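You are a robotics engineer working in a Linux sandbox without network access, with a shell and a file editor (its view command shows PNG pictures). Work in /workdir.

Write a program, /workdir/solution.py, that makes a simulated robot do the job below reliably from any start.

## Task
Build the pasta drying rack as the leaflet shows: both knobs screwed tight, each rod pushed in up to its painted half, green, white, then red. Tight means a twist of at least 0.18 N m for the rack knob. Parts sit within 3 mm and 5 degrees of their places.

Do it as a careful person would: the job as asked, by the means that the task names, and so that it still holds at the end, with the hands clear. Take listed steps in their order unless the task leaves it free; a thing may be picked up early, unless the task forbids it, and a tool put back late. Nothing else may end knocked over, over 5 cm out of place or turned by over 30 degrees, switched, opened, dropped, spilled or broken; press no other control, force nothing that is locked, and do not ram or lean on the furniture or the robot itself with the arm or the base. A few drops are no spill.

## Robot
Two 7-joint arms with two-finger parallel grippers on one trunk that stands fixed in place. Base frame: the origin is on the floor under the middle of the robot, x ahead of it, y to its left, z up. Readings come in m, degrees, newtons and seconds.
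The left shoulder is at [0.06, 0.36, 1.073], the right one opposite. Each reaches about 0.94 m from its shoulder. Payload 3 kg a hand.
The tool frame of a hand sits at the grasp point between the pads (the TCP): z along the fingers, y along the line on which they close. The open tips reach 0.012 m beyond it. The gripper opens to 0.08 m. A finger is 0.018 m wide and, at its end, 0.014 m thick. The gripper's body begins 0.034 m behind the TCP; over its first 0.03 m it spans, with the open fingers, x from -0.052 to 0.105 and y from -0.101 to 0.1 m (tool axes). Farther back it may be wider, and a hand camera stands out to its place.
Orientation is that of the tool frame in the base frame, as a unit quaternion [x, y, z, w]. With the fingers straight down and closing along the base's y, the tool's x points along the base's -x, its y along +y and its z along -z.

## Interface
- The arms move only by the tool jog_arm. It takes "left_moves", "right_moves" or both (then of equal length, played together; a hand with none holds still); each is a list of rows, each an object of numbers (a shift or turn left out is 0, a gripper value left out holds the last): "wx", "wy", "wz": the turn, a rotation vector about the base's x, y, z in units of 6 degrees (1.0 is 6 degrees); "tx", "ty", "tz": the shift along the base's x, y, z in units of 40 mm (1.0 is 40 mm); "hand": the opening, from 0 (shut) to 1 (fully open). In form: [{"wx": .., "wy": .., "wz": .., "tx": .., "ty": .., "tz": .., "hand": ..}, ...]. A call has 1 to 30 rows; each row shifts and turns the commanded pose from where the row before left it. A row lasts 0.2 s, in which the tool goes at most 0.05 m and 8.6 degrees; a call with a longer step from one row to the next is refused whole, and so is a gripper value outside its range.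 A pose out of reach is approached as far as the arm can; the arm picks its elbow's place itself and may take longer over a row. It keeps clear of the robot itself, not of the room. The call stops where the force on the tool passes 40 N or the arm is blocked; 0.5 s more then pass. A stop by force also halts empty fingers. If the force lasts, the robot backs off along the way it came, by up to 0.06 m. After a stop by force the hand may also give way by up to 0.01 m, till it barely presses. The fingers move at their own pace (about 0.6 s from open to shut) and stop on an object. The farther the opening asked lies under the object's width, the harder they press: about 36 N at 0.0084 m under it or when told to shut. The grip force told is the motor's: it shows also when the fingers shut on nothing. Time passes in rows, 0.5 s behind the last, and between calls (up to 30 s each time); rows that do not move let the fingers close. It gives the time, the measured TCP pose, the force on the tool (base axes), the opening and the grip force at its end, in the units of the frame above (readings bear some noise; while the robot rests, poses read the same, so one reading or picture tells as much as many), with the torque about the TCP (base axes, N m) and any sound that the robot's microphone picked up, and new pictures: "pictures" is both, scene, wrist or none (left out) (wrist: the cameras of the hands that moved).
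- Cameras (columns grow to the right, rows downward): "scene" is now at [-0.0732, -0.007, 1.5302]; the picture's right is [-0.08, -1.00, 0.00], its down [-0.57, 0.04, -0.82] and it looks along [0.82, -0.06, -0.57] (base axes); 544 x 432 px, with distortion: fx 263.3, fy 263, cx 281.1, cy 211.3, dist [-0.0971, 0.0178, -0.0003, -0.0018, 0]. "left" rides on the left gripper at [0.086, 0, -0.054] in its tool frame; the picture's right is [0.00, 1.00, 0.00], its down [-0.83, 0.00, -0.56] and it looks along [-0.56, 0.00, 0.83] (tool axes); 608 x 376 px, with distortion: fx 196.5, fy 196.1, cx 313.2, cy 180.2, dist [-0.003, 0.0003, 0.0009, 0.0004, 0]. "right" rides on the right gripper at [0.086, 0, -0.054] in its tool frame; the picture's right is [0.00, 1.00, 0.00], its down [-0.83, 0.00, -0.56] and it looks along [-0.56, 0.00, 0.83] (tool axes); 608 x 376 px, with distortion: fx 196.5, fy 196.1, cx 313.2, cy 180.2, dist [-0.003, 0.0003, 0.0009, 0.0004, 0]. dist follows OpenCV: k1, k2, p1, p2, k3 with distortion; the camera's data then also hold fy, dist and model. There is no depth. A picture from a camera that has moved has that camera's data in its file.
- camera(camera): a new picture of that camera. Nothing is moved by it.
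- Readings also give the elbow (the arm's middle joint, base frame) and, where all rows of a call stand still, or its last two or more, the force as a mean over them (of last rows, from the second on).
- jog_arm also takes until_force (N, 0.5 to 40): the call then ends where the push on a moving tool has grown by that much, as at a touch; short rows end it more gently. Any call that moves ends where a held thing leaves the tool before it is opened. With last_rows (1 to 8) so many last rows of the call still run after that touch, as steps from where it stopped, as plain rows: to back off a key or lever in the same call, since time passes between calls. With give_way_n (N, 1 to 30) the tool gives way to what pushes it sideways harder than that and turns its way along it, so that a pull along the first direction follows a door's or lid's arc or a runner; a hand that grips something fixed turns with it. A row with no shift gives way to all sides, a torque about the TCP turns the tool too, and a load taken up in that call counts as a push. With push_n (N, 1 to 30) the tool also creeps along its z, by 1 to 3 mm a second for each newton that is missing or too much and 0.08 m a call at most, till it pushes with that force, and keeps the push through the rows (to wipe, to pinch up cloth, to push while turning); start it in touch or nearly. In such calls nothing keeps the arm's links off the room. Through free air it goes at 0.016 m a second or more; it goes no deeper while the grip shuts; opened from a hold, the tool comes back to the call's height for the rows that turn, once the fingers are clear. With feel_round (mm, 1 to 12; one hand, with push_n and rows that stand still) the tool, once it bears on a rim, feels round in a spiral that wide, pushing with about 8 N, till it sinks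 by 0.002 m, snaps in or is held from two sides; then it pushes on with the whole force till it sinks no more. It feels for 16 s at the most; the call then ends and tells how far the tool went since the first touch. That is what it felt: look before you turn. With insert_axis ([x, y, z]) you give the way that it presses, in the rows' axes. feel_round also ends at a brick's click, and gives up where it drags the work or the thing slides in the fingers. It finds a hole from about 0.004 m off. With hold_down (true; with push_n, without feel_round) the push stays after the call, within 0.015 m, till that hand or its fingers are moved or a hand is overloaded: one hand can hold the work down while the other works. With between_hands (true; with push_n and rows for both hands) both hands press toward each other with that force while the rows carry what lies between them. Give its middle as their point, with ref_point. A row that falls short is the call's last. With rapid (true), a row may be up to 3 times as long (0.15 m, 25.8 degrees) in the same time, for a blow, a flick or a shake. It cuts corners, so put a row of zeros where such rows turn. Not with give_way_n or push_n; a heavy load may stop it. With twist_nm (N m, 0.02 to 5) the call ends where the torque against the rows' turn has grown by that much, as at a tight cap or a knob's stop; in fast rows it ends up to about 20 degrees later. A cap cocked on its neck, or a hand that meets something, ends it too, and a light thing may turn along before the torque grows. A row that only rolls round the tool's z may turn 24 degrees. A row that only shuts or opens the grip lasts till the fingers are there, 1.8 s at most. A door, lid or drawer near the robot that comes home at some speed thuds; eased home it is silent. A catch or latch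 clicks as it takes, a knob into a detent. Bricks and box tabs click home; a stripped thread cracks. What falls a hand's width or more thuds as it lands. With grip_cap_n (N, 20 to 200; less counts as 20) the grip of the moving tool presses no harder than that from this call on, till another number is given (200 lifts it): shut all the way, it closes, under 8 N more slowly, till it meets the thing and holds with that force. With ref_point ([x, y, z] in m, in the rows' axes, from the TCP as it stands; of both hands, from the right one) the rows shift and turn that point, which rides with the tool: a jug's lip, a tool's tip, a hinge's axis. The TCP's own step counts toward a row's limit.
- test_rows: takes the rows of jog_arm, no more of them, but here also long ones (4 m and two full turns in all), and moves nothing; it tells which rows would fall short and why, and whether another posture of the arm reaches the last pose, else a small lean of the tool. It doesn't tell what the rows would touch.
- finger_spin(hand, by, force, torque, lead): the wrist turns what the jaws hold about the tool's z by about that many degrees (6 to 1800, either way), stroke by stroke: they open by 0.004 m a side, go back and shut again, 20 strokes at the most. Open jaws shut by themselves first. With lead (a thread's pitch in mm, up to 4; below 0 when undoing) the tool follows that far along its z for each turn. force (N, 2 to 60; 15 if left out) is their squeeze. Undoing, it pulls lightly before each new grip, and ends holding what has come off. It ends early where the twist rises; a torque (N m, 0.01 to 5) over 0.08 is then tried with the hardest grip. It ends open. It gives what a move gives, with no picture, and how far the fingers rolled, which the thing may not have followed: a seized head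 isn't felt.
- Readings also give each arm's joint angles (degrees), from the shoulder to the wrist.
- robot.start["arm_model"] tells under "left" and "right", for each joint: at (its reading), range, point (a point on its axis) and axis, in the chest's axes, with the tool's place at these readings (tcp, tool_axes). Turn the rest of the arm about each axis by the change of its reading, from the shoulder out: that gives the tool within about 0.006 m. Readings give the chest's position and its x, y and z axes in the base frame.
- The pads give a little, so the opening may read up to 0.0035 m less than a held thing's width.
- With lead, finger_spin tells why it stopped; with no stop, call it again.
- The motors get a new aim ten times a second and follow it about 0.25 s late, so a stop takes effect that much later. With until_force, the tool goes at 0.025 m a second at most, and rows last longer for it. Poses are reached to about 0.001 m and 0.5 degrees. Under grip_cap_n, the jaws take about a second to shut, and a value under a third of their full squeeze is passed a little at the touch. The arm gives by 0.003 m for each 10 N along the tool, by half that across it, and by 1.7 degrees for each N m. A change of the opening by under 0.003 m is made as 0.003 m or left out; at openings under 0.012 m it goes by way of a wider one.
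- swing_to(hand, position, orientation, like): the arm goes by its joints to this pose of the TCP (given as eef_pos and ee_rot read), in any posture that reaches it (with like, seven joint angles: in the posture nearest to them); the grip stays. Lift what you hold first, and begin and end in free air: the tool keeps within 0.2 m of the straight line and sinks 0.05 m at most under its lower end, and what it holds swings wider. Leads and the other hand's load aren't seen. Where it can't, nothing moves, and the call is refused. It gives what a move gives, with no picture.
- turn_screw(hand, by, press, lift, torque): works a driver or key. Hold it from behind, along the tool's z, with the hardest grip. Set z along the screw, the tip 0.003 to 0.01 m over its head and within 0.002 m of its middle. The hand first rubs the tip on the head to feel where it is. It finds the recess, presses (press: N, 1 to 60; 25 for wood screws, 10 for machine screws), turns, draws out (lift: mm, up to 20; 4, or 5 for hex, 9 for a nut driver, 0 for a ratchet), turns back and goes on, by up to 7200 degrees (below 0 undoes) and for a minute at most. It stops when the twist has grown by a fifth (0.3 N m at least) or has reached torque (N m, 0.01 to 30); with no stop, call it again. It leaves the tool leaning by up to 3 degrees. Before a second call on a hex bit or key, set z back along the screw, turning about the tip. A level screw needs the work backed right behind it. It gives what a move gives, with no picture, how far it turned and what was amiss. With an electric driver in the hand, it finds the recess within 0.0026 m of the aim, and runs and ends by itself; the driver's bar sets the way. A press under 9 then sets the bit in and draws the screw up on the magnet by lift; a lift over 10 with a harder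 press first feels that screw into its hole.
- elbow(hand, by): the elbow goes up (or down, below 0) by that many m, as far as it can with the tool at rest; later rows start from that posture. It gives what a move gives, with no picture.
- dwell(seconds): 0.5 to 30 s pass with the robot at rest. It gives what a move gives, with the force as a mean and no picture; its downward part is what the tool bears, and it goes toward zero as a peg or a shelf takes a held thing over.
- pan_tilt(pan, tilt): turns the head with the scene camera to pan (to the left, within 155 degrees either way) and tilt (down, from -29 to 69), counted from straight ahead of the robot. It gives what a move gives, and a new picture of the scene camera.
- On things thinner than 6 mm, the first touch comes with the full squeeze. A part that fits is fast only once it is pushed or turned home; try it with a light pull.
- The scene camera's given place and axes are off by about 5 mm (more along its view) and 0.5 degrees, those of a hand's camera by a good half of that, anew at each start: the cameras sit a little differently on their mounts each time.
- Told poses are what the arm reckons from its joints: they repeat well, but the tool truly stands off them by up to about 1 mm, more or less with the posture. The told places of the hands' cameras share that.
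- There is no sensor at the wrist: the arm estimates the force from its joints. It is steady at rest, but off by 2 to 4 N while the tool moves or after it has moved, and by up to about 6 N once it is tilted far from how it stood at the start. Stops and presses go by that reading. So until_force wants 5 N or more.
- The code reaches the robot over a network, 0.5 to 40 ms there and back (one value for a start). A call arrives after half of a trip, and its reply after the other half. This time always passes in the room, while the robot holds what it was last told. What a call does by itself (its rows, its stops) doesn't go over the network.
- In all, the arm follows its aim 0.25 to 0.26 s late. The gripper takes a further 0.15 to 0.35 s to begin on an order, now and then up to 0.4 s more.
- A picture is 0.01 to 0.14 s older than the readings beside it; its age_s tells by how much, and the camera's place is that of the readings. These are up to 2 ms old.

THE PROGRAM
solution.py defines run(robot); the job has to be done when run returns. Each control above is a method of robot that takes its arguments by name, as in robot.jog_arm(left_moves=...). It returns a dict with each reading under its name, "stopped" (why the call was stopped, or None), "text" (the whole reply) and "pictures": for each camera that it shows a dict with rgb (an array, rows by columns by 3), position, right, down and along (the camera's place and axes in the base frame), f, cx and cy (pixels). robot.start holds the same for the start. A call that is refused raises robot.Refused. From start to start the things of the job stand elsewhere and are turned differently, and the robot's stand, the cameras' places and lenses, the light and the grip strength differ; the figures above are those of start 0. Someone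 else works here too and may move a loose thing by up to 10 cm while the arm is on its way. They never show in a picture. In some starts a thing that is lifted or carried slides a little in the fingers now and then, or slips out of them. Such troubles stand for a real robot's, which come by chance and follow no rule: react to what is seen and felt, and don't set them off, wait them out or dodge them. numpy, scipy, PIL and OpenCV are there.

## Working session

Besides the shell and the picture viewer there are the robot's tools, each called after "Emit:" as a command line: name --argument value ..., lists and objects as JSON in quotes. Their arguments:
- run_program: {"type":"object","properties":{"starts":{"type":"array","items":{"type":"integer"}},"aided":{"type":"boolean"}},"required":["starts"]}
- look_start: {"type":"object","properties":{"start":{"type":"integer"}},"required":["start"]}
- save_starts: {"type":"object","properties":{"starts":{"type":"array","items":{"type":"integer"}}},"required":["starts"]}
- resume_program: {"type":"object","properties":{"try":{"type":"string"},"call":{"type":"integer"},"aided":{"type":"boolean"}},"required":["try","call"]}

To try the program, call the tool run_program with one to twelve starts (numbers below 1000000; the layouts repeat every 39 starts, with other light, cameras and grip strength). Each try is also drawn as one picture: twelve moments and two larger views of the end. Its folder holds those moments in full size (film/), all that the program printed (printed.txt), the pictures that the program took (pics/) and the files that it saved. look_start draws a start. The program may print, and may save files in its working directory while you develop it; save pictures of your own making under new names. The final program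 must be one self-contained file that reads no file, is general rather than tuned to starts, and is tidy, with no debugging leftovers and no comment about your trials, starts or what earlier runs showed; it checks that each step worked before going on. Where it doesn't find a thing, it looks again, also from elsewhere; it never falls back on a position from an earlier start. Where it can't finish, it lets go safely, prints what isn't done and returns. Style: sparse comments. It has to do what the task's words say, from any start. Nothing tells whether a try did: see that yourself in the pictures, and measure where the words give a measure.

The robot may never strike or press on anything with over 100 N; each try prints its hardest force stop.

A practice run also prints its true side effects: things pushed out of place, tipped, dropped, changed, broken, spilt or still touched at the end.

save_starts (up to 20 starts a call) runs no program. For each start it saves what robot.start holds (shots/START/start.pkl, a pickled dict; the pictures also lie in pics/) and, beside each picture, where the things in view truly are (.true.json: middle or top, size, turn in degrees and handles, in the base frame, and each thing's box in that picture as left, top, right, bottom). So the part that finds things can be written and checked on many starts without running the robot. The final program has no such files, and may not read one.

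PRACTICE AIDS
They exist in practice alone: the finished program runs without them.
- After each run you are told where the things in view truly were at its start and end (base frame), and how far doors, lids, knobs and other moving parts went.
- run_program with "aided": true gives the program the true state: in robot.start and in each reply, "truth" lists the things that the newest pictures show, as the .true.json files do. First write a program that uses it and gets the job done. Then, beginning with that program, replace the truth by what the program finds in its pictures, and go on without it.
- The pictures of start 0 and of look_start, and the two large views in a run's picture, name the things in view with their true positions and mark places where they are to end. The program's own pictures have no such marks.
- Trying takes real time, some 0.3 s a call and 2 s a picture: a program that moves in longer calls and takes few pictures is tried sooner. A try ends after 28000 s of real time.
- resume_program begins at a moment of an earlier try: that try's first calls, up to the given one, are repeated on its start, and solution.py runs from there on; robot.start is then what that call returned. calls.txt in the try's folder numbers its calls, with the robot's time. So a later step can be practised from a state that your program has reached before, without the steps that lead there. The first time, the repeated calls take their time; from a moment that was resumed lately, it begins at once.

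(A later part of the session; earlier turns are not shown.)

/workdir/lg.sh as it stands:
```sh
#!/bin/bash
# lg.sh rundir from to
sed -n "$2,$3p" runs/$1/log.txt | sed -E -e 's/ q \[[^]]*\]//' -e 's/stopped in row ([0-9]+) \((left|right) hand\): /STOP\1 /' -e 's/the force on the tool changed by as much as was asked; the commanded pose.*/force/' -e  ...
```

```bash
cd /workdir; ./lg.sh 013_start0 1 24 200 | grep -v ' survey \[' ; echo; ./lg.sh 013_start28 20 75 170
```

```text
3 look left survey
4 look right survey
      fit 0.0s 0.73 
      fit 0.0s 0.70 
      fit 0.1s 0.94 base d5.3 err[1.8 -0.7] -0.1
      fit 0.2s 0.96 pboard d4.9 err[-0.3 -0.9] -0.3
      fit 0.1s 0.55 dboard d16.2 err[0.2 -5.0] 0.2
      fit 0.1s 0.95 rboard d3.1 err[1.1 -0.1] 0.1; rail d3.1 err[1.1 -0.1 0.0] 0.1
6 look left survey
8 look right survey
10 look right survey
12 look left survey
      fit 0.1s 0.56 dboard d7.8 err[-0.3 -11.8] 0.5
FAILED the colours of the rods are not clear
13 t14 l  [652.2 62.5 1020.7] e [0.4 0.2 0.7] [0.1 -0.1 -0.2] F [-0 -1 -2] Tz -0.03 o80.0 
14 t15 l  [646.6 57.5 1060.0] e [-0.3 0.1 0.6] [0.1 -0.1 -0.2] F [0 -1 -1] Tz 0.03 o80.0 
15 t19 l  [481.0 500.0 1100.3] e [1.0 0.0 0.3] [0.0 0.0 0.0] F [0 -1 0] Tz 0.08 o80.0 
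16 t19 r  [581.9 -328.2 999.6] e [0.1 -0.5 -0.4] [-0.2 -0.1 0.1] F [-0 -1 1] Tz -0.13 o80.0 

      fit 2.6s 0.92 base d3.1 err[-0.3 -0.1] 0.0; pboard d4.0 err[0.0 0.7] -0.1; dboard d3.3 err[-0.3 -1.3] -0.5; rboard d3.2 err[-0.2 0.5] -0.0; rail d2.9 err[-0.2 -0.1 
13 t21 r survey [480.0 -499.6 1099.4] e [0.0 0.4 -0.6] [0.3 -0.2 0.1] F [-2 0 -1] Tz -0.08 o80.0 
14 t28 l draw_base_near [729.3 242.9 1061.2] e [-0.4 0.0 1.2] [0.2 -0.2 0.0] F [-2 1 1] Tz -0.12 o56.0 
15 t29 l draw_base_near [849.3 302.8 899.6] e [-0.4 -0.1 0.9] [0.1 -0.1 0.3] F [-1 1 1] Tz -0.25 o56.0 
16 look left draw_base_near
      fit 0.1s 1.00 base d0.5 err[-0.4 -0.0] 0.1
17 t32 l draw_base_near [869.2 324.0 798.8] e [-0.5 1.0 1.0] [0.3 -0.1 -0.2] F [-2 0 1] Tz -0.08 o56.0 
18 t33 l draw_base_near [869.2 323.6 798.9] e [-0.5 0.6 1.1] [0.3 -0.1 -0.2] F [-2 1 1] Tz 0.11 o39.8 
19 t35 l draw_base_near [848.9 323.1 798.8] e [0.5 0.5 1.0] [0.1 -0.1 0.5] F [3 2 2] Tz 0.14 o39.8 
20 t37 l draw_base_near [848.9 322.1 798.8] e [0.5 -0.5 1.0] [0.2 -0.1 -0.2] F [0 2 2] Tz -0.17 o55.9 
21 t37 l draw_base_near [848.5 322.5 828.0] e [0.1 -0.1 0.2] [0.3 -0.1 -0.1] F [-2 1 0] Tz -0.17 o55.9 
22 t38 l draw_base_near [828.0 302.9 898.9] e [-0.1 -0.0 0.2] [0.1 -0.1 -0.1] F [-1 3 2] Tz -0.25 o55.9 
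23 look left draw_base_near
      fit 0.1s 1.00 base d4.8 err[0.0 0.6] 0.6
24 t43 l draw_base_near [669.8 242.5 1080.6] e [0.1 -0.4 0.6] [0.1 0.1 0.1] F [-0 3 1] Tz -0.15 o55.9 
25 t45 l set_post/overview [661.4 302.9 1080.9] e [0.4 -0.7 0.9] [0.1 -0.0 0.2] F [-2 0 1] Tz -0.43 o55.9 
26 look left set_post/overview
      fit 0.1s 0.98 base d2.7 err[-2.4 0.9] 0.5
      fit 0.1s 0.97 pboard d1.7 err[-1.3 -0.2] -0.0
27 t47 l set_post [728.2 447.0 1064.4] e [0.5 -0.8 0.4] [-0.2 0.0 -0.2] F [-3 3 2] Tz -0.21 o39.8 
28 t48 l set_post/pick [787.5 447.2 1034.9] e [-0.2 -0.6 0.9] [-0.1 0.1 -0.1] F [-3 2 0] Tz -0.21 o39.8 
29 look left set_post/pick
      fit 0.0s 1.00 post d1.6 err[0.0 -0.5 0.5] 0.9
30 t49 l set_post/pick [788.1 448.3 984.3] e [-0.2 0.2 1.0] [-0.1 -0.1 0.1] F [-3 2 0] Tz -0.25 o39.8 
31 t50 l set_post/pick [788.1 448.2 984.4] e [-0.2 0.1 1.1] [-0.1 -0.1 0.1] F [-3 2 0] Tz -0.25 o7.4 
32 t52 l set_post [788.0 447.2 1059.0] e [-0.3 -0.9 0.7] [-0.1 0.0 0.1] F [-4 1 -2] Tz -0.35 o7.4 
33 look left set_post
      fit 0.0s 0.95 post d1.0 err[-0.6 -0.0 0.5] 0.4
34 t53 l set_post [756.8 378.0 1051.0] e [-0.2 0.2 1.5] [0.2 0.1 0.1] F [-2 1 0] Tz -0.24 o7.4 
35 t55 l put_down/measure [820.9 44.7 1045.9] e [-0.4 0.4 1.6] [0.2 -0.0 0.1] F [-2 2 0] Tz -0.15 o7.4 
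36 look left put_down/measure
      fit 0.0s 0.99 post d3.2 err[-1.4 1.1 0.6] 1.4
      fit 0.0s 0.99 base d1.6 err[0.1 0.7] 0.6
37 t56 l put_down/measure [835.8 43.7 1029.6] e [-0.3 -0.3 0.7] [0.0 0.1 0.2] F [-2 1 -2] Tz -0.13 o7.4 
38 t57 l set_post/put_down [850.7 43.3 1018.5] e [-0.4 -0.7 1.6] [0.1 0.0 0.3] F [-3 -0 -1] Tz -0.19 o7.4 
39 t59 l set_post/put_down [851.0 43.3 1006.0] e [-0.1 -0.7 37.7] [0.1 0.0 0.3] F [-2 -0 1] Tz -0.11 o7.4 STOP6 force
40 t60 l set_post/put_down [850.9 43.3 1015.6] e [-0.2 -0.7 -1.3] [0.1 0.1 0.3] F [-2 1 0] Tz -0.16 o7.4 
41 t61 l put_down/measure [817.9 44.4 1044.2] e [-0.3 0.1 -0.3] [-0.1 0.0 -0.1] F [-1 1 0] Tz -0.45 o7.4 
42 look left put_down/measure
      fit 0.1s 0.99 post d0.6 err[-0.6 0.9 -0.3] 1.1 tilt1
      fit 0.0s 1.00 base d2.9 err[1.5 -1.1] 0.5
43 t62 l put_down/measure [836.6 43.2 1029.2] e [-0.2 -0.1 -0.6] [0.0 0.2 -0.2] F [-3 1 -0] Tz -0.13 o7.4 
44 t62 l set_post/put_down [851.0 43.2 1017.5] e [-0.8 -0.1 -0.5] [0.1 0.1 0.2] F [-2 1 0] Tz -0.06 o7.4 
45 t64 l set_post/put_down [851.9 42.7 1006.0] e [0.1 -0.6 35.6] [0.1 0.1 0.2] F [-3 2 2] Tz -0.14 o7.4 STOP5 force
46 t65 l set_post/put_down [852.0 43.0 1017.7] e [0.2 -0.3 -0.3] [0.1 0.1 0.2] F [-0 2 0] Tz -0.18 o7.4 
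47 t66 l put_down/measure [819.0 43.6 1043.5] e [0.2 0.3 -1.6] [0.1 0.2 0.2] F [-1 1 -0] Tz -0.29 o7.4 
48 look left put_down/measure
      fit 0.0s 0.99 post d1.6 err[0.1 0.1 -0.1] 2.5 tilt1
      fit 0.0s 0.92 base d4.9 err[-3.0 1.6] 0.9
49 t67 l put_down/measure [833.4 44.7 1029.5] e [-0.3 -0.3 -1.0] [0.0 -0.0 -0.1] F [-2 2 -2] Tz -0.27 o7.4 
50 t68 l set_post/put_down [851.7 44.4 1017.8] e [-0.1 -0.7 -0.9] [0.0 -0.1 -0.2] F [-2 0 -0] Tz -0.19 o7.4 
51 t69 l set_post/put_down [852.0 44.1 1005.7] e [0.2 -1.0 34.8] [-0.1 -0.1 -0.2] F [-2 -1 3] Tz -0.1 o7.4 STOP5 force
52 t70 l set_post/put_down [851.9 44.6 1018.7] e [0.1 -0.5 0.0] [0.0 -0.1 -0.2] F [-4 1 0] Tz -0.11 o7.4 
53 t71 l put_down/measure [816.1 45.9 1043.8] e [-0.1 0.6 -1.7] [0.1 -0.0 0.3] F [-2 0 -1] Tz -0.14 o7.4 
54 look left put_down/measure
      fit 0.0s 0.99 post d1.6 err[0.3 -0.5 -0.2] 3.2 tilt1
```

```bash
cd /workdir && wc -l src/*.py && cat mk.sh lg.sh && cat devlog.py
```

```text
   67 src/a_head.py
  107 src/b_shapes.py
  238 src/c_vision.py
  156 src/d_arm.py
  480 src/e_job.py
    4 src/x_run.py
 1052 total
#!/bin/bash
cd /workdir; cat src/[a-z]_*.py > solution.py
[ "$1" = final ] || cat devlog.py >> solution.py
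python3 -m py_compile solution.py && wc -l solution.py
#!/bin/bash
# lg.sh rundir from to
sed -n "$2,$3p" runs/$1/log.txt | sed -E -e 's/ q \[[^]]*\]//' -e 's/stopped in row ([0-9]+) \((left|right) hand\): /STOP\1 /' -e 's/the force on the tool changed by as much as was asked; the commanded pose.*/force/' -e 's/(left|right) hand out of reach.*/OOR/' | cut -c1-${4:-150}

# ======================================================== development logging
import pickle, time, traceback, sys
def say(*a):
    with open('log.txt', 'a') as f: print(*a, file=f)
def fm(v, k=1): return '[' + ' '.join(('%.' + str(k) + 'f') % x for x in v) + ']'
class Spy:
    def __init__(s, robot): s.r = robot; s.start = robot.start; s.n = 0; s.last = robot.start; s.truth = {}; s.Refused = robot.Refused; s.job = None
    def where(s):
        f = sys._getframe(2); out = []
        while f:
            if isinstance(f.f_locals.get('self'), Job) and f.f_code.co_name not in ('call', 'attempt', 'build'): out.append(f.f_code.co_name)
            f = f.f_back
        return '/'.join(out[::-1][-2:])
    def __getattr__(s, name):
        def f(**kw):
            L = getattr(s.r, name)(**kw); s.n += 1; tag = s.where()
            if name == 'camera':
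                h = kw['camera']; p = dict(L['pictures'][h]); p.update(cam=h, tag=tag, n=s.n, truth=L.get('truth'))
                p['state'] = {k: v for k, v in s.last.items() if k not in ('pictures', 'arm_model', 'truth')}
                p['png'] = cv2.imencode('.png', p.pop('rgb'))[1]
                j = s.job; p['mount'] = getattr(j, h).mount; p['scene'] = [(label(t), t.pose) for t in j.scene]
                pickle.dump(p, open('snap_%03d.pkl' % s.n, 'wb'))
                if L.get('truth'): s.truth = L['truth']
                say(s.n, 'look', h, tag)
                return L
            s.last = L; h = kw.get('hand') or ('left' if 'left_moves' in kw else 'right')
            known = ('t:', 'left_', 'right_', 'chest', 'head', 'left joints allow', 'right joints allow')
            extra = ' | '.join(l for l in L['text'].split('\n') if not l.startswith(known))
            aim = getattr(s.job, h).aim; R = np.eye(4); R[:3, :3] = Rotation.from_quat(L[h + '_ee_rot']).as_matrix(); p = np.array(L[h + '_eef_pos'])
            say(s.n, 't%.0f' % L['t'], h[0], tag, fm(p * 1000), 'e', fm((p - place(aim)) * 1000), fm(rotation_between(aim, R)), 'F', fm(L[h + '_contact_force'], 0),
                'Tz', L[h + '_wrist_torque'][2], 'o%.1f' % (L[h + '_opening'] * 1000), 'q', fm(L[h + '_joint angles'], 0), extra)
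            return L
        return f
def label(t):
    for k, v in dict(base=BASE, post=POST, rail=RAIL, knob=KNOB, green=ROD[GREEN], white=ROD[WHITE], red=ROD[RED], pboard=POST_BOARD, rboard=RAIL_BOARD, dboard=ROD_BOARD).items():
        if t.solids is v: return k
TRUE = dict(base='pasta rack base', post='rack post', rail='rack rail', knob='rack knob', green='green drying rod', white='white drying rod', red='red drying rod', pboard='post board', rboard='rail board', dboard='rod board')
def error(t):
    k = label(t); T = [x for x in SPY.truth if x['name'] == TRUE[k]]
    c = apply(t.pose, Z * dict(post=0.1145, knob=0.0135).get(k, 0))
    if not T: return fm(c * 1000, 0) + ' %.1f' % heading(t.pose)
    x = min(T, key=lambda x: norm(np.array(x['centre']) - c)); d = (c - x['centre']) * 1000
    if k == 'base' or 'board' in k: d = d[:2]
    return 'err' + fm(d) + ('' if k == 'knob' else ' %.1f' % ((heading(t.pose) - x['yaw'] - 90 + 45) % 90 - 45)) + (' tilt%d' % x['tilt'] if x['tilt'] % 90 else '')
_fit = fit
def fit(views, things, scene, freedoms, *a, **kw):
    t0 = time.process_time(); before = [t.pose for t in things]; r = _fit(views, things, scene, freedoms, *a, **kw)
    say('      fit %.1fs' % (time.process_time() - t0), '%.2f' % r, '; '.join('%s d%.1f %s' % (label(t), t.distance(b) * 1000, error(t)) for t, b in list(zip(things, before)) if t is things[0] or label(t) == 'rail' or len(views) > 3 and 'board' in label(t)))
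    return r
_init = Job.__init__
def _spy_init(self, robot): robot.job = self; _init(self, robot)
Job.__init__ = _spy_init
_failed = Failed.__init__
def _say_failed(self, *a): say('FAILED', *a); _failed(self, *a)
Failed.__init__ = _say_failed
_run = run
def run(robot):
    global SPY
    SPY = Spy(robot)
    try: _run(SPY)
    except Exception as e:
        say(traceback.format_exc()); print('CRASH', repr(e)[:100], 'at call', SPY.n)
    for a in (SPY.job.left, SPY.job.right): say('mount', a.name, fm(place(a.mount) * 1000))
```

```bash
cd /workdir && cat src/a_head.py src/b_shapes.py src/c_vision.py
```

```text
"""Builds the pasta drying rack: posts, rail, knobs, then the rods by colour."""
import contextlib
import itertools

import cv2
import numpy as np
from scipy.spatial import ConvexHull
from scipy.spatial.transform import Rotation

X, Y, Z = np.eye(3)
TABLE = 0.76
WOOD, DARK, GREEN, WHITE, RED, BLACK, OTHER = range(7)


# ---------------------------------------------------------------- poses (4 x 4)

def move(*p):
    pose = np.eye(4)
    pose[:3, 3] = p[0] if len(p) == 1 else p
    return pose


def turn(axis, degrees=1.0):
    pose = np.eye(4)
    pose[:3, :3] = Rotation.from_rotvec(np.asarray(axis, float) * degrees, degrees=True).as_matrix()
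    return pose


def inverse(pose):
    return np.linalg.inv(pose)


def apply(pose, points):
    return np.asarray(points, float) @ pose[:3, :3].T + pose[:3, 3]


def place(pose):
    return pose[:3, 3].copy()


def heading(pose):
    return np.degrees(np.arctan2(pose[1, 0], pose[0, 0]))


def rotation_between(a, b):
    return Rotation.from_matrix(b[:3, :3] @ a[:3, :3].T).as_rotvec(degrees=True)


def raised(pose, height):
    return move(0, 0, height) @ pose


def level(pose):
    return move(place(pose)) @ turn(Z, heading(pose))


def halfway(a, b):
    return move((place(a) + place(b)) / 2) @ turn(rotation_between(a, b) / 2) @ move(-place(a)) @ a


def norm(v):
    return np.linalg.norm(v, axis=-1)


def unit(v):
    return v / (norm(v)[..., None] + 1e-12)


# ---------------------------------------------------------------- shapes of the kit

class Solid:
    """A convex piece. Each edge is: its ends, its two faces' normals, the way outward."""

    def __init__(self, colour, points, holes=()):
        points = np.array(points, float)
        hull = ConvexHull(points)
        self.colour = colour
        self.planes = np.unique(hull.equations.round(6), axis=0)
        self.centre = (points.min(0) + points.max(0)) / 2
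        self.radius = norm(points - self.centre).max()
        edges = []
        for i, k in itertools.product(range(len(hull.simplices)), range(3)):
            j = hull.neighbors[i, k]
            a, b = hull.equations[[i, j], :3]
            if j > i and a @ b < 0.999:
                edges.append([*points[np.delete(hull.simplices[i], k)], a, b, a + b])
        self.first_hole = len(edges)
        for rim, normal in holes:
            for a, b in zip(rim, np.roll(rim, 1, 0)):
                edges.append([a, b, normal, normal, unit((a + b) / 2 - rim.mean(0))])
        self.edges = np.array(edges)


def ring(centre, axis, radius, corners=24):
    angle = (np.arange(corners) + 0.5) * 2 * np.pi / corners
    u, v = np.roll(axis, 1), np.roll(axis, 2)
    return np.array(centre) + radius / np.cos(np.pi / corners) ** (1 if corners == 4 else 0.5) * (
        np.outer(np.cos(angle), u) + np.outer(np.sin(angle), v))


def block(colour, half_x, half_y, low, high, at=(0, 0), holes=()):
    return Solid(colour, list(itertools.product(
        (at[0] - half_x, at[0] + half_x), (at[1] - half_y, at[1] + half_y), (low, high))), holes)


def turned(colour, axis, profile):
    return Solid(colour, np.vstack([ring(axis * t, axis, r) for t, r in profile]))


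SOCKET_Y, SOCKET_FLOOR, BASE_TOP, COLLAR_TOP = 0.14, 0.007, 0.0214, 0.0377
TENON, POST_TOP, STUD_TOP = 0.031, 0.191, 0.229
RAIL_HALF, HOLE_PITCH = np.array([0.013, 0.1587, 0.015]), 0.035
KNOB_RADIUS, KNOB_HEIGHT = 0.016, 0.027
ROD_HALF, PAINT_END = 0.118, -0.013
BOARD_TOP, HOLDER_TOP, PEDESTAL_TOP, RAIL_REST, ROD_REST = 0.0132, 0.047, 0.034, 0.037, 0.0295
HOLDERS = [(0.004, -0.055), (0.076, -0.055)]
PEDESTALS = [(-0.075, -0.055), (-0.075, 0.025)]
CRADLES = [0.036 * k for k in range(3, -4, -1)]

BASE = [block(WOOD, 0.0692, 0.1694, 0.0007, BASE_TOP)] + [
    block(WOOD, 0.0195, 0.0195, BASE_TOP, COLLAR_TOP, (0, y), [(ring((0, y, COLLAR_TOP), Z, 0.008, 4), Z)])
    for y in (-SOCKET_Y, SOCKET_Y)]
POST = [block(WOOD, 0.0115, 0.0115, TENON, POST_TOP), block(WOOD, 0.0075, 0.0075, 0, TENON),
        turned(OTHER, Z, [(POST_TOP, 0.004), (STUD_TOP, 0.004)])]
RAIL = [block(WOOD, RAIL_HALF[0], RAIL_HALF[1], -RAIL_HALF[2], RAIL_HALF[2], holes=(
    [(ring((s * 0.0118, k * HOLE_PITCH, 0), X, 0.006, 16), s * X) for k in range(-3, 4) for s in (-1, 1)]
    + [(ring((0, y, s * 0.013), Z, 0.0042, 12), s * Z) for y in (-SOCKET_Y, SOCKET_Y) for s in (-1, 1)]))]
KNOB = [turned(WOOD, Z, [(0, KNOB_RADIUS), (0.0215, KNOB_RADIUS), (KNOB_HEIGHT, 0.0112)])]
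ROD = {colour: [turned(colour, X, [(-ROD_HALF, 0.0052), (-0.115, 0.0075), (PAINT_END, 0.0075)]),
                turned(WOOD, X, [(PAINT_END, 0.006), (0.114, 0.006), (ROD_HALF, 0.004)])]
       for colour in (GREEN, WHITE, RED)}
POST_BOARD = ([block(DARK, 0.1095, 0.0995, 0.0005, BOARD_TOP)]
              + [block(DARK, 0.0145, 0.0145, BOARD_TOP, HOLDER_TOP, at) for at in HOLDERS]
              + [block(DARK, 0.022, 0.022, BOARD_TOP, PEDESTAL_TOP, at) for at in PEDESTALS])
RAIL_BOARD = [block(DARK, 0.0345, 0.1695, 0.0005, BOARD_TOP)]
ROD_BOARD = [block(DARK, 0.1445, 0.1205, 0.0005, BOARD_TOP)]


def gripper(opening):
    solids = [block(OTHER, 0.034, 0.102, -0.16, -0.033)]
    for side in (-1, 1):
        solids.append(block(BLACK, 0.0086, 0.0048, -0.0068, 0.0094, (0.0003, side * (opening / 2 + 0.0047))))
        for outline in ([(0.0096, 0.009), (0.0155, 0.009), (0.0096, -0.007), (0.018, -0.007)],
                        [(0.0096, -0.007), (0.019, -0.007), (0.032, -0.024), (0.033, -0.036), (0.008, -0.036)]):
            solids.append(Solid(OTHER, [(x, side * (opening / 2 + y), z) for y, z in outline for x in (-0.009, 0.009)]))
    return solids


class Thing:
    def __init__(self, solids, pose):
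        self.solids, self.pose = solids, pose

    def distance(self, pose):
        """How far its farthest corner is from where it would be in another pose."""
        corners = np.vstack([solid.edges[:, 0] for solid in self.solids])
        return norm(apply(pose, corners) - apply(self.pose, corners)).max()


def first_hit(things, eye, rays):
    """For each ray from the eye: the index of the thing it meets first, and that spot's colour."""
    depth = np.full(len(rays), np.inf)
    owner, colour = np.full(len(rays), -1), np.full(len(rays), OTHER)
    rays = unit(rays)
    for index, thing in enumerate(things):
        start, ways = apply(inverse(thing.pose), eye), rays @ thing.pose[:3, :3]
        for solid in thing.solids:
            near = np.flatnonzero(norm(np.cross(ways, solid.centre - start)) < solid.radius)
            slope = ways[near] @ solid.planes[:, :3].T
            at = -(solid.planes[:, :3] @ start + solid.planes[:, 3]) / (slope + 1e-12)
            enter = np.where(slope < 0, at, 0).max(1, initial=0)
            hit = (enter > 0) & (enter < np.where(slope >= 0, at, 9).min(1, initial=9)) & (enter < depth[near])
            depth[near[hit]], owner[near[hit]], colour[near[hit]] = enter[hit], index, solid.colour
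    return owner, colour


# ---------------------------------------------------------------- vision

# Typical log(R/B), log(R/G) and log(G) of each colour against the table top, and their spreads.
TINTS = np.array([[0.6, 0.225, -0.4], [0.58, 0.3, -1.1], [0.0, -0.35, -0.5], [0.1, 0.04, 0.0],
                  [0.88, 0.78, -0.9], [0.1, 0.05, -1.5], [0, 0, 0]], np.float32)
SPREADS = np.array([[0.16, 0.08, 0.6], [0.2, 0.1, 0.45], [0.2, 0.15, 0.7], [0.16, 0.1, 0.45],
                    [0.28, 0.2, 0.7], [0.5, 0.25, 0.5], [9, 9, 9]], np.float32)
OUTLINE, CREASE, HOLE = range(3)


class View:
    """An undistorted picture, its camera's pose, and where the grippers were."""

    def __init__(self, picture, pose, hands, grey):
        self.pose, self.hands = pose, hands
        self.lens = np.array([[picture['f'], 0, picture['cx']],
                              [0, picture.get('fy', picture['f']), picture['cy']], [0, 0, 1]])
        self.image = cv2.undistort(np.asarray(picture['rgb'], np.float32), self.lens,
                                   np.array(picture.get('dist', np.zeros(5)), float))
        spots = np.mgrid[0.58:0.98:0.008, -0.4:0.62:0.008, TABLE:TABLE + 1].reshape(3, -1).T
        pixels, inside = self.project(spots)
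        seen = self.read(pixels[None])[0][inside]
        seen = seen[(np.abs(np.log((seen[:, 0] + 4) / (seen[:, 2] + 4))) < 0.25) & (seen[:, 1] > 70)]
        self.grey = np.median(seen, 0) if len(seen) > 150 else grey

    def project(self, points):
        local = apply(inverse(self.pose), points) @ self.lens.T
        pixels = local[..., :2] / np.maximum(local[..., 2:], 1e-3)
        inside = ((pixels > 4) & (pixels < np.array(self.image.shape[1::-1]) - 5)).all(-1)
        return pixels, inside & (local[..., 2] > 0.02)

    def rays(self, pixels):
        return np.c_[pixels, np.ones(len(pixels))] @ inverse(self.lens).T @ self.pose[:3, :3].T

    def read(self, pixels):
        return cv2.remap(self.image, pixels.astype(np.float32), None, cv2.INTER_LINEAR,
                         borderMode=cv2.BORDER_REPLICATE)

    def likeness(self, rgb, colour):
        r, g, b = np.moveaxis(np.log((rgb + 4) / (self.grey + 4)), -1, 0)
        far = (((np.stack([r - b, r - g, g], -1) - TINTS[colour]) / SPREADS[colour]) ** 2).sum(-1)
        return 1 / (1 + (far / 4.5) ** 2)


class Edges:
    """Points along a thing's visible edges, each with the edge strength found across it."""

    def __init__(self, view, thing, scene, span):
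        self.view, self.thing, self.span = view, thing, span
        self._sample()
        self._keep_visible(scene + view.hands)
        self.score = self._measure() if len(self.points) else np.zeros((0, 4 * span + 1), np.float32)

    def _sample(self):
        view, pose = self.view, self.thing.pose
        eye = apply(inverse(pose), place(view.pose))
        solids = self.thing.solids
        a, b, n1, n2, out = np.vstack([s.edges for s in solids]).transpose(1, 0, 2)
        hole = np.concatenate([np.arange(len(s.edges)) >= s.first_hole for s in solids])
        colour = np.concatenate([np.full(len(s.edges), s.colour) for s in solids])
        f1, f2 = ((unit(eye - a) * n).sum(1) for n in (n1, n2))
        kind = np.select([hole & (f1 > 0.4), f1 * f2 < 0, (np.minimum(f1, f2) > 0.12) & ((n1 * n2).sum(1) < 0.75)],
                         [HOLE, OUTLINE, CREASE], -1)
        length = norm(b - a)
        count = np.where((kind >= 0) & (colour != OTHER), np.ceil(length / 0.001), 0).astype(int)
        edge = np.repeat(np.arange(len(a)), count)
        along = (np.arange(len(edge)) - (np.cumsum(count) - count)[edge] + 0.5) / count[edge]
        points = apply(pose, a[edge] + along[:, None] * (b - a)[edge])
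        step = ((b - a) / np.maximum(count, 1)[:, None])[edge] @ pose[:3, :3].T
        pixels, inside = view.project(points)
        gone = np.cumsum(inside * norm(view.project(points + step)[0] - pixels) / np.where(hole[edge], 2, 4))
        keep = np.flatnonzero(np.diff(np.floor(gone), prepend=0) > 0)
        self.edge, self.points, self.pixels = edge[keep], points[keep], pixels[keep]
        self.kind, self.inner = kind[self.edge], colour[self.edge]
        sight = self.points - place(view.pose)
        across = np.cross(step[keep], sight)
        across *= np.sign((across * (out[self.edge] @ pose[:3, :3].T)).sum(1))[:, None]
        normals = across @ view.pose[:3, :2] / np.diag(view.lens)[:2]
        self.normals = unit(normals)
        self.gain = across / (norm(normals) * (sight @ view.pose[:3, 2]) + 1e-18)[:, None]

    def _keep_visible(self, scene):
        scene = [self.thing] + [t for t in scene if t is not self.thing]
        (owner, colour), (beyond, self.outer) = (
            first_hit(scene, place(self.view.pose), self.view.rays(self.pixels + side * self.normals))
            for side in (-1.5, 2))
        keep = (owner == 0) & (colour == self.inner) & ((self.kind == OUTLINE) | (beyond == 0))
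        keep &= ~np.isin(beyond, [i for i, t in enumerate(scene) if i and t in self.view.hands])
        for name in 'edge points pixels kind inner outer normals gain'.split():
            setattr(self, name, getattr(self, name)[keep])
        self.clear = (self.kind == HOLE) | (self.inner != self.outer)
        self.weight = np.where(self.clear, 1, 0.4) / np.sqrt(1 + np.bincount(self.edge)[self.edge] / 12)

    def _measure(self):
        offsets = np.arange(-2 * self.span - 5, 2 * self.span + 6) / 2
        line = self.pixels[:, None] + offsets[:, None] * self.normals[:, None]
        beside = (self.normals[:, ::-1] * [-1, 1])[:, None] * np.where(self.kind == HOLE, 0.5, 1.3)[:, None, None]
        rgb = sum(self.view.read(line + k * beside) for k in (-1, 0, 1)) / 3
        inner, outer = rgb[:, 1:-9], rgb[:, 9:-1]
        slope = norm(rgb[:, 2:-2][:, 4:] + rgb[:, 2:-2][:, 3:-1] - rgb[:, 2:-2][:, 1:-3] - rgb[:, 2:-2][:, :-4])
        left, middle, right = slope[:, :-2], slope[:, 1:-1], slope[:, 2:]
        self.found = offsets[5:-5] + np.clip((right - left) / (4 * (2 * middle - left - right) + 1e-6), -0.25, 0.25)
        own, other, kind = self.inner[:, None], self.outer[:, None], self.kind[:, None]
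        like = self.view.likeness
        brighter = np.tanh(6 * np.log((inner[..., 1] + 4) / (outer[..., 1] + 4)))
        fitting = np.select(
            [kind == HOLE, other == OTHER, (own == WOOD) & (other == DARK), (own == DARK) & (other == WOOD)],
            [like(outer, own) * np.maximum(-brighter, 0), like(inner, own) * (1 - 0.75 * like(outer, own)),
             like(inner, own) * like(outer, other) * (0.6 + 0.4 * brighter),
             like(inner, own) * like(outer, other) * (0.6 - 0.4 * brighter)],
            like(inner, own) * like(outer, other))
        strength = np.tanh((middle / (0.22 * (rgb[:, 5:-5].mean(-1) + 30))) ** 2)
        return (strength * fitting * (middle >= left) * (middle > right)).astype(np.float32)

    def support(self):
        """For each of the thing's axes: the plain edge points that the picture bears out, and all."""
        borne = self.score[:, 2 * self.span - 3:2 * self.span + 4].max(1, initial=0) > 0.2
        share = unit(self.gain @ self.thing.pose[:3, :3]) ** 2 * self.clear[:, None]
        return np.array([borne @ share, share.sum(0)])


class Freedom:
    """Lets things or views move as one in a frame, or each alike in its own; spreads in mm and degrees."""

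    def __init__(self, members, spreads, frame=None):
        self.members, self.frame = members, frame
        self.spreads = np.array(spreads, float) * np.repeat([1e-3, np.pi / 180], 3)
        self.used = np.zeros(6)

    def slopes(self, edges):
        slopes = np.zeros((len(edges.points), 6))
        for member, sign in ((edges.thing, 1), (edges.view, -1)):
            if member in self.members:
                frame = member.pose if self.frame is None else self.frame
                lever = np.cross(edges.points - place(frame), edges.gain)
                slopes += sign * np.c_[edges.gain @ frame[:3, :3], lever @ frame[:3, :3]]
        return slopes * self.spreads

    def shift(self, step):
        self.used += step
        step = step * self.spreads
        change = move(step[:3]) @ turn(np.degrees(step[3:]))
        for member in self.members:
            frame = member.pose if self.frame is None else self.frame
            member.pose = frame @ change @ inverse(frame) @ member.pose


def fit(views, things, scene, freedoms, span=16, pads=False):
    """Moves the freedoms until the things' edges lie on the pictures'. Gives the share that does."""
    random = np.random.default_rng(0)
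    for reach in (span, span // 2, 3, 3):
        edges = [Edges(view, thing, scene, reach) for view in views for thing in things + view.hands[:pads]]
        score, weight = np.vstack([e.score for e in edges]), np.concatenate([e.weight for e in edges])
        if len(score) < 8:
            return 0.0
        found = np.vstack([e.found for e in edges if len(e.points)])
        slopes = np.vstack([np.hstack([f.slopes(e) for f in freedoms]) for e in edges])
        used = np.concatenate([f.used for f in freedoms])
        step = np.zeros(len(used))
        if reach > 3:
            step = _search(score * weight[:, None], slopes, used, random)
        for window in (1.6, 1.1, 0.8, 0.7):
            near = score * np.exp(-0.5 * ((found - (slopes @ step)[:, None]) / window) ** 2)
            rows, best = np.arange(len(near)), near.argmax(1)
            pull = slopes.T * near[rows, best] * weight / 0.5 ** 2
            step = np.linalg.solve(pull @ slopes + np.eye(len(step)), pull @ found[rows, best] - used)
        for freedom, part in zip(freedoms, step.reshape(-1, 6)):
            freedom.shift(part)
    borne, seen = sum(e.support() for e in edges)
    return min(borne.sum() / max(seen.sum(), 12), ((borne + 2) / (seen + 2)).min() + 0.15)


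def _search(score, slopes, used, random):
    """Tries many steps of each freedom in turn, ever finer, for the most edge strength."""
    step = np.zeros(len(used))
    centre = score.shape[1] // 2
    for scale, blur in ((1.2, 4), (0.5, 3), (0.2, 2), (0.08, 1.5)):
        kernel = np.exp(-0.5 * (np.arange(-8, 9) / blur) ** 2).astype(np.float32)
        soft = np.minimum(cv2.filter2D(score.astype(np.float32), -1, kernel[None], borderType=cv2.BORDER_CONSTANT),
                          1.2 * score.max(1, keepdims=True))
        for first in range(0, len(used), 6):
            block = slice(first, first + 6)
            rows = np.flatnonzero(slopes[:, block].any(1))
            if not len(rows) or norm(slopes[rows, block]).max() < 1:
                continue
            thin = len(rows) // 300 + 1
            rows = rows[::thin]
            tries = np.vstack([np.zeros(6), scale * random.normal(size=(600, 6)) * slopes[:, block].any(0)])
            index = np.rint(2 * (slopes[rows] @ step + tries @ slopes[rows, block].T)).astype(int) + centre
            gain = thin * (soft[rows, np.clip(index, 0, 2 * centre)] * (np.abs(index - centre) <= centre)).sum(1)
            step[block] += tries[np.argmax(gain - 0.5 * norm(used[block] + step[block] + tries) ** 2)]
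    return step


def search(views, solids, rest, around, reach, headings, scene=()):
    """Where a thing lying in the pose `rest` best matches the pictures' colours, near a place."""
    inner, outer, colours = [], [], []
    for solid in solids:
        corners = apply(rest, solid.edges[:, :2].reshape(-1, 3))
        low, high = corners.min(0), corners.max(0)
        if solid.colour == OTHER or any(solid is not s and s.radius > 3 * solid.radius for s in solids):
            continue
        half, middle = (high - low)[:2] / 2, (high + low)[:2] / 2
        angle = np.linspace(0, 2 * np.pi, 24, endpoint=False)
        rim = np.c_[np.cos(angle), np.sin(angle)]
        rim /= np.abs(rim).max(1, keepdims=True)
        height = np.full(len(rim), high[2] - min(0.007, (high[2] - low[2]) / 4))
        inner.append(np.c_[middle + rim * np.maximum(half - 0.008, half / 3), height])
        outer.append(np.c_[middle + rim * (half + 0.008), height])
        colours += [solid.colour] * len(rim)
    inner, outer, colours = np.vstack(inner), np.vstack(outer), np.array(colours)
    cell, level = 0.003, inner[:, 2].mean()
    size, border = int(reach / cell), int(np.abs(outer[:, :2]).max() * 1.5 / cell) + 2
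    ticks = np.arange(-size - border, size + border + 1) * cell
    grid = np.stack(np.meshgrid(around[0] + ticks, around[1] + ticks, [level], indexing='ij'), -1)[:, :, 0]
    maps = {colour: np.zeros(grid.shape[:2], np.float32) for colour in set(colours)}
    weight = np.full(grid.shape[:2], 1e-3, np.float32)
    for view in views:
        pixels, inside = view.project(grid)
        rays = grid[inside] - place(view.pose)
        inside[inside] = first_hit(view.hands + list(scene), place(view.pose), rays)[0] < 0
        weight += inside
        for colour in maps:
            maps[colour] += inside * view.likeness(view.read(pixels), colour)
    results = []
    for angle in headings:
        total = 0
        for points, sign in ((inner, 1), (outer, -0.7)):
            cells = np.rint(apply(turn(Z, angle), points)[:, :2] / cell).astype(int) + border
            for (i, j), colour in zip(cells, colours):
                window = np.s_[i:i + 2 * size + 1, j:j + 2 * size + 1]
                total = total + sign * maps[colour][window] / weight[window]
        i, j = np.unravel_index(total.argmax(), total.shape)
        spot = np.array([around[0] + (i - size) * cell, around[1] + (j - size) * cell, 0])
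        results.append((total[i, j] / len(inner), move(spot) @ turn(Z, angle) @ rest))
    return sorted(results, key=lambda r: -r[0])
```

```bash
cd /workdir && cat src/d_arm.py src/x_run.py
```

```text
# ---------------------------------------------------------------- arms

class Failed(Exception):
    """A step did not work out and may be tried again."""


def tool_pose(position, yaw=0, lean=0, side=0):
    """Fingers down, then leaning their tips forward and to the left, then turned about the vertical."""
    return move(position) @ turn(Z, yaw) @ turn(X, side) @ turn(Y, 180 - lean)


class Arm:
    def __init__(self, job, name, side):
        self.job, self.name, self.side = job, name, side
        self.shoulder = np.array([0.06, 0.36 * side, 1.073])
        self.rest = tool_pose((0.48, 0.5 * side, 1.1))
        self.aim = self.pose
        self.sag = np.zeros(6)
        self.held = self.grip = self.origin = None
        self.grey = np.array([140, 143, 150], np.float32)
        picture = job.state['pictures'][name]
        camera = move(picture['position'])
        camera[:3, :3] = np.array([picture['right'], picture['down'], picture['along']]).T
        self.mount = inverse(self.pose) @ camera

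    @property
    def pose(self):
        pose = move(self.job.state[self.name + '_eef_pos'])
        pose[:3, :3] = Rotation.from_quat(self.job.state[self.name + '_ee_rot']).as_matrix()
        return pose

    @property
    def opening(self):
        return self.job.state[self.name + '_opening']

    def spare(self, *poses):
        """How much reach is left at the farthest of these poses."""
        def left_over(pose):
            wrist = apply(pose, -0.207 * Z) - self.shoulder
            along = wrist @ pose[:3, 2]
            return 0.716 - np.hypot(along, norm(wrist - along * pose[:3, 2]) - 0.088)
        return min(map(left_over, poses))

    def choose(self, holds, poses):
        """The first hold on a part that reaches all its poses with ease, else the one that reaches best."""
        return max(holds, key=lambda hold: min(0.012, self.spare(*(pose @ hold for pose in poses))))

    def bearing(self, point):
        return np.degrees(np.arctan2(*(point - self.shoulder)[1::-1]))

    def exact(self, pose):
        """The aim that ends at this pose, given how the arm has lately stood off its aims."""
        return move(place(pose) - self.sag[:3]) @ turn(-self.sag[3:]) @ move(-place(pose)) @ pose

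    def rows(self, poses, step=0.048, spin=8.4):
        rows = []
        for pose in poses:
            shift, rotation = place(pose) - place(self.aim), rotation_between(self.aim, pose)
            count = int(np.ceil(max(norm(shift) / step, norm(rotation) / spin, 1)))
            values = np.r_[shift / 0.04, rotation / 6] / count
            rows += [dict(zip(('tx', 'ty', 'tz', 'wx', 'wy', 'wz'), values.tolist())) for _ in range(count)]
            self.aim = pose
        return rows

    def call(self, name, **arguments):
        try:
            reply = self.job.state = getattr(self.job.robot, name)(**arguments)
        except self.job.robot.Refused as refusal:
            self.aim = self.pose
            raise Failed(f'the {self.name} arm refused: {refusal}')
        if self.held:
            self.held.pose = self.pose @ self.grip
        return reply

    def jog(self, rows, **options):
        """Plays rows. False if they ended at the touch or twist that was asked for."""
        for first in range(0, len(rows), 30):
            reply = self.call('jog_arm', **{self.name + '_moves': rows[first:first + 30]}, **options)
            short = 'out of reach' in reply['text']
            if reply['stopped'] or short:
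                self.aim = self.pose
                if 'left the tool' in reply['text']:
                    self.held = None
                    raise Failed('a part slipped out of the fingers')
                if short or 'asked' not in reply['text']:
                    raise Failed(f"the {self.name} arm {'fell short' if short else 'was stopped'}")
                return False
        return True

    def go(self, *poses, step=0.048, spin=8.4, opening=None, **options):
        rows = self.rows(poses, step, spin)
        if opening is not None:
            rows[0]['hand'] = opening / 0.08
        if not self.jog(rows, **options):
            return False
        off = np.r_[place(self.pose) - place(self.aim), rotation_between(self.aim, self.pose)]
        limit = np.repeat([0.0012, 0.35], 3)
        self.sag += 0.3 * (np.clip(off, -limit, limit) - self.sag)
        return True

    def bring(self, *poses, **options):
        """Moves the held part through poses of its own."""
        return self.go(*(self.exact(pose @ inverse(self.grip)) for pose in poses), **options)

    def slide(self, shift, **options):
        return self.go(move(shift) @ self.aim, **options)

    def press(self, shift, force, step=0.004):
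        """Goes straight on until it touches. True if it did."""
        start = self.aim
        if self.slide(shift, step=step, until_force=force):
            return False
        self.aim = move(unit(shift) * ((place(self.pose) - place(start)) @ unit(shift))) @ start
        return True

    def fingers(self, opening):
        self.jog([{'hand': opening / 0.08}])

    def release(self, opening):
        """Opens, and draws the fingers back along themselves."""
        self.held = None
        self.jog([{'hand': opening / 0.08}] + self.rows([self.aim @ move(-0.04 * Z)], 0.02))

    def park(self):
        """Goes up and back to its resting place."""
        x, y, z = place(self.aim)
        if norm(place(self.aim) - place(self.rest)) > 0.01:
            self.go(move(max(min(0.6 - x, 0), -0.08), 0, max(1.08 - z, 0)) @ self.aim, self.rest)

    def withdraw(self):
        """Backs out of whatever it was at, parks, and takes up its plain posture."""
        if not self.held:
            self.fingers(min(self.opening + 0.008, 0.08))
            way = -0.04 * self.aim[:3, 2]
        elif self.held.solids in ROD.values():
            way = -0.13 * self.held.pose[:3, 0] * (self.aim[0, 3] > 0.6)
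        else:
            way = 0.07 * Z
        for motion in (lambda: self.slide(way, step=0.02), self.park):
            with contextlib.suppress(Failed):
                motion()
        angles = self.job.state[self.name + '_joint angles']
        if max(abs(angles[2]), abs(angles[4])) > 45 and norm(place(self.pose) - place(self.rest)) < 0.15:
            self.call('swing_to', hand=self.name, position=place(self.rest).tolist(), like=[0, -20, 0, 135, 0, 60, 0],
                      orientation=Rotation.from_matrix(self.rest[:3, :3]).as_quat().tolist())
            self.aim = self.pose

    def look(self):
        picture = self.job.robot.camera(camera=self.name)['pictures'][self.name]
        arms = sorted(self.job.arms, key=lambda arm: arm is not self)
        hands = [Thing(gripper(arm.opening), arm.pose) for arm in arms]
        view = View(picture, self.pose @ self.mount, hands, self.grey)
        self.grey = view.grey
        return view


def run(robot):
    Job(robot).build()
```

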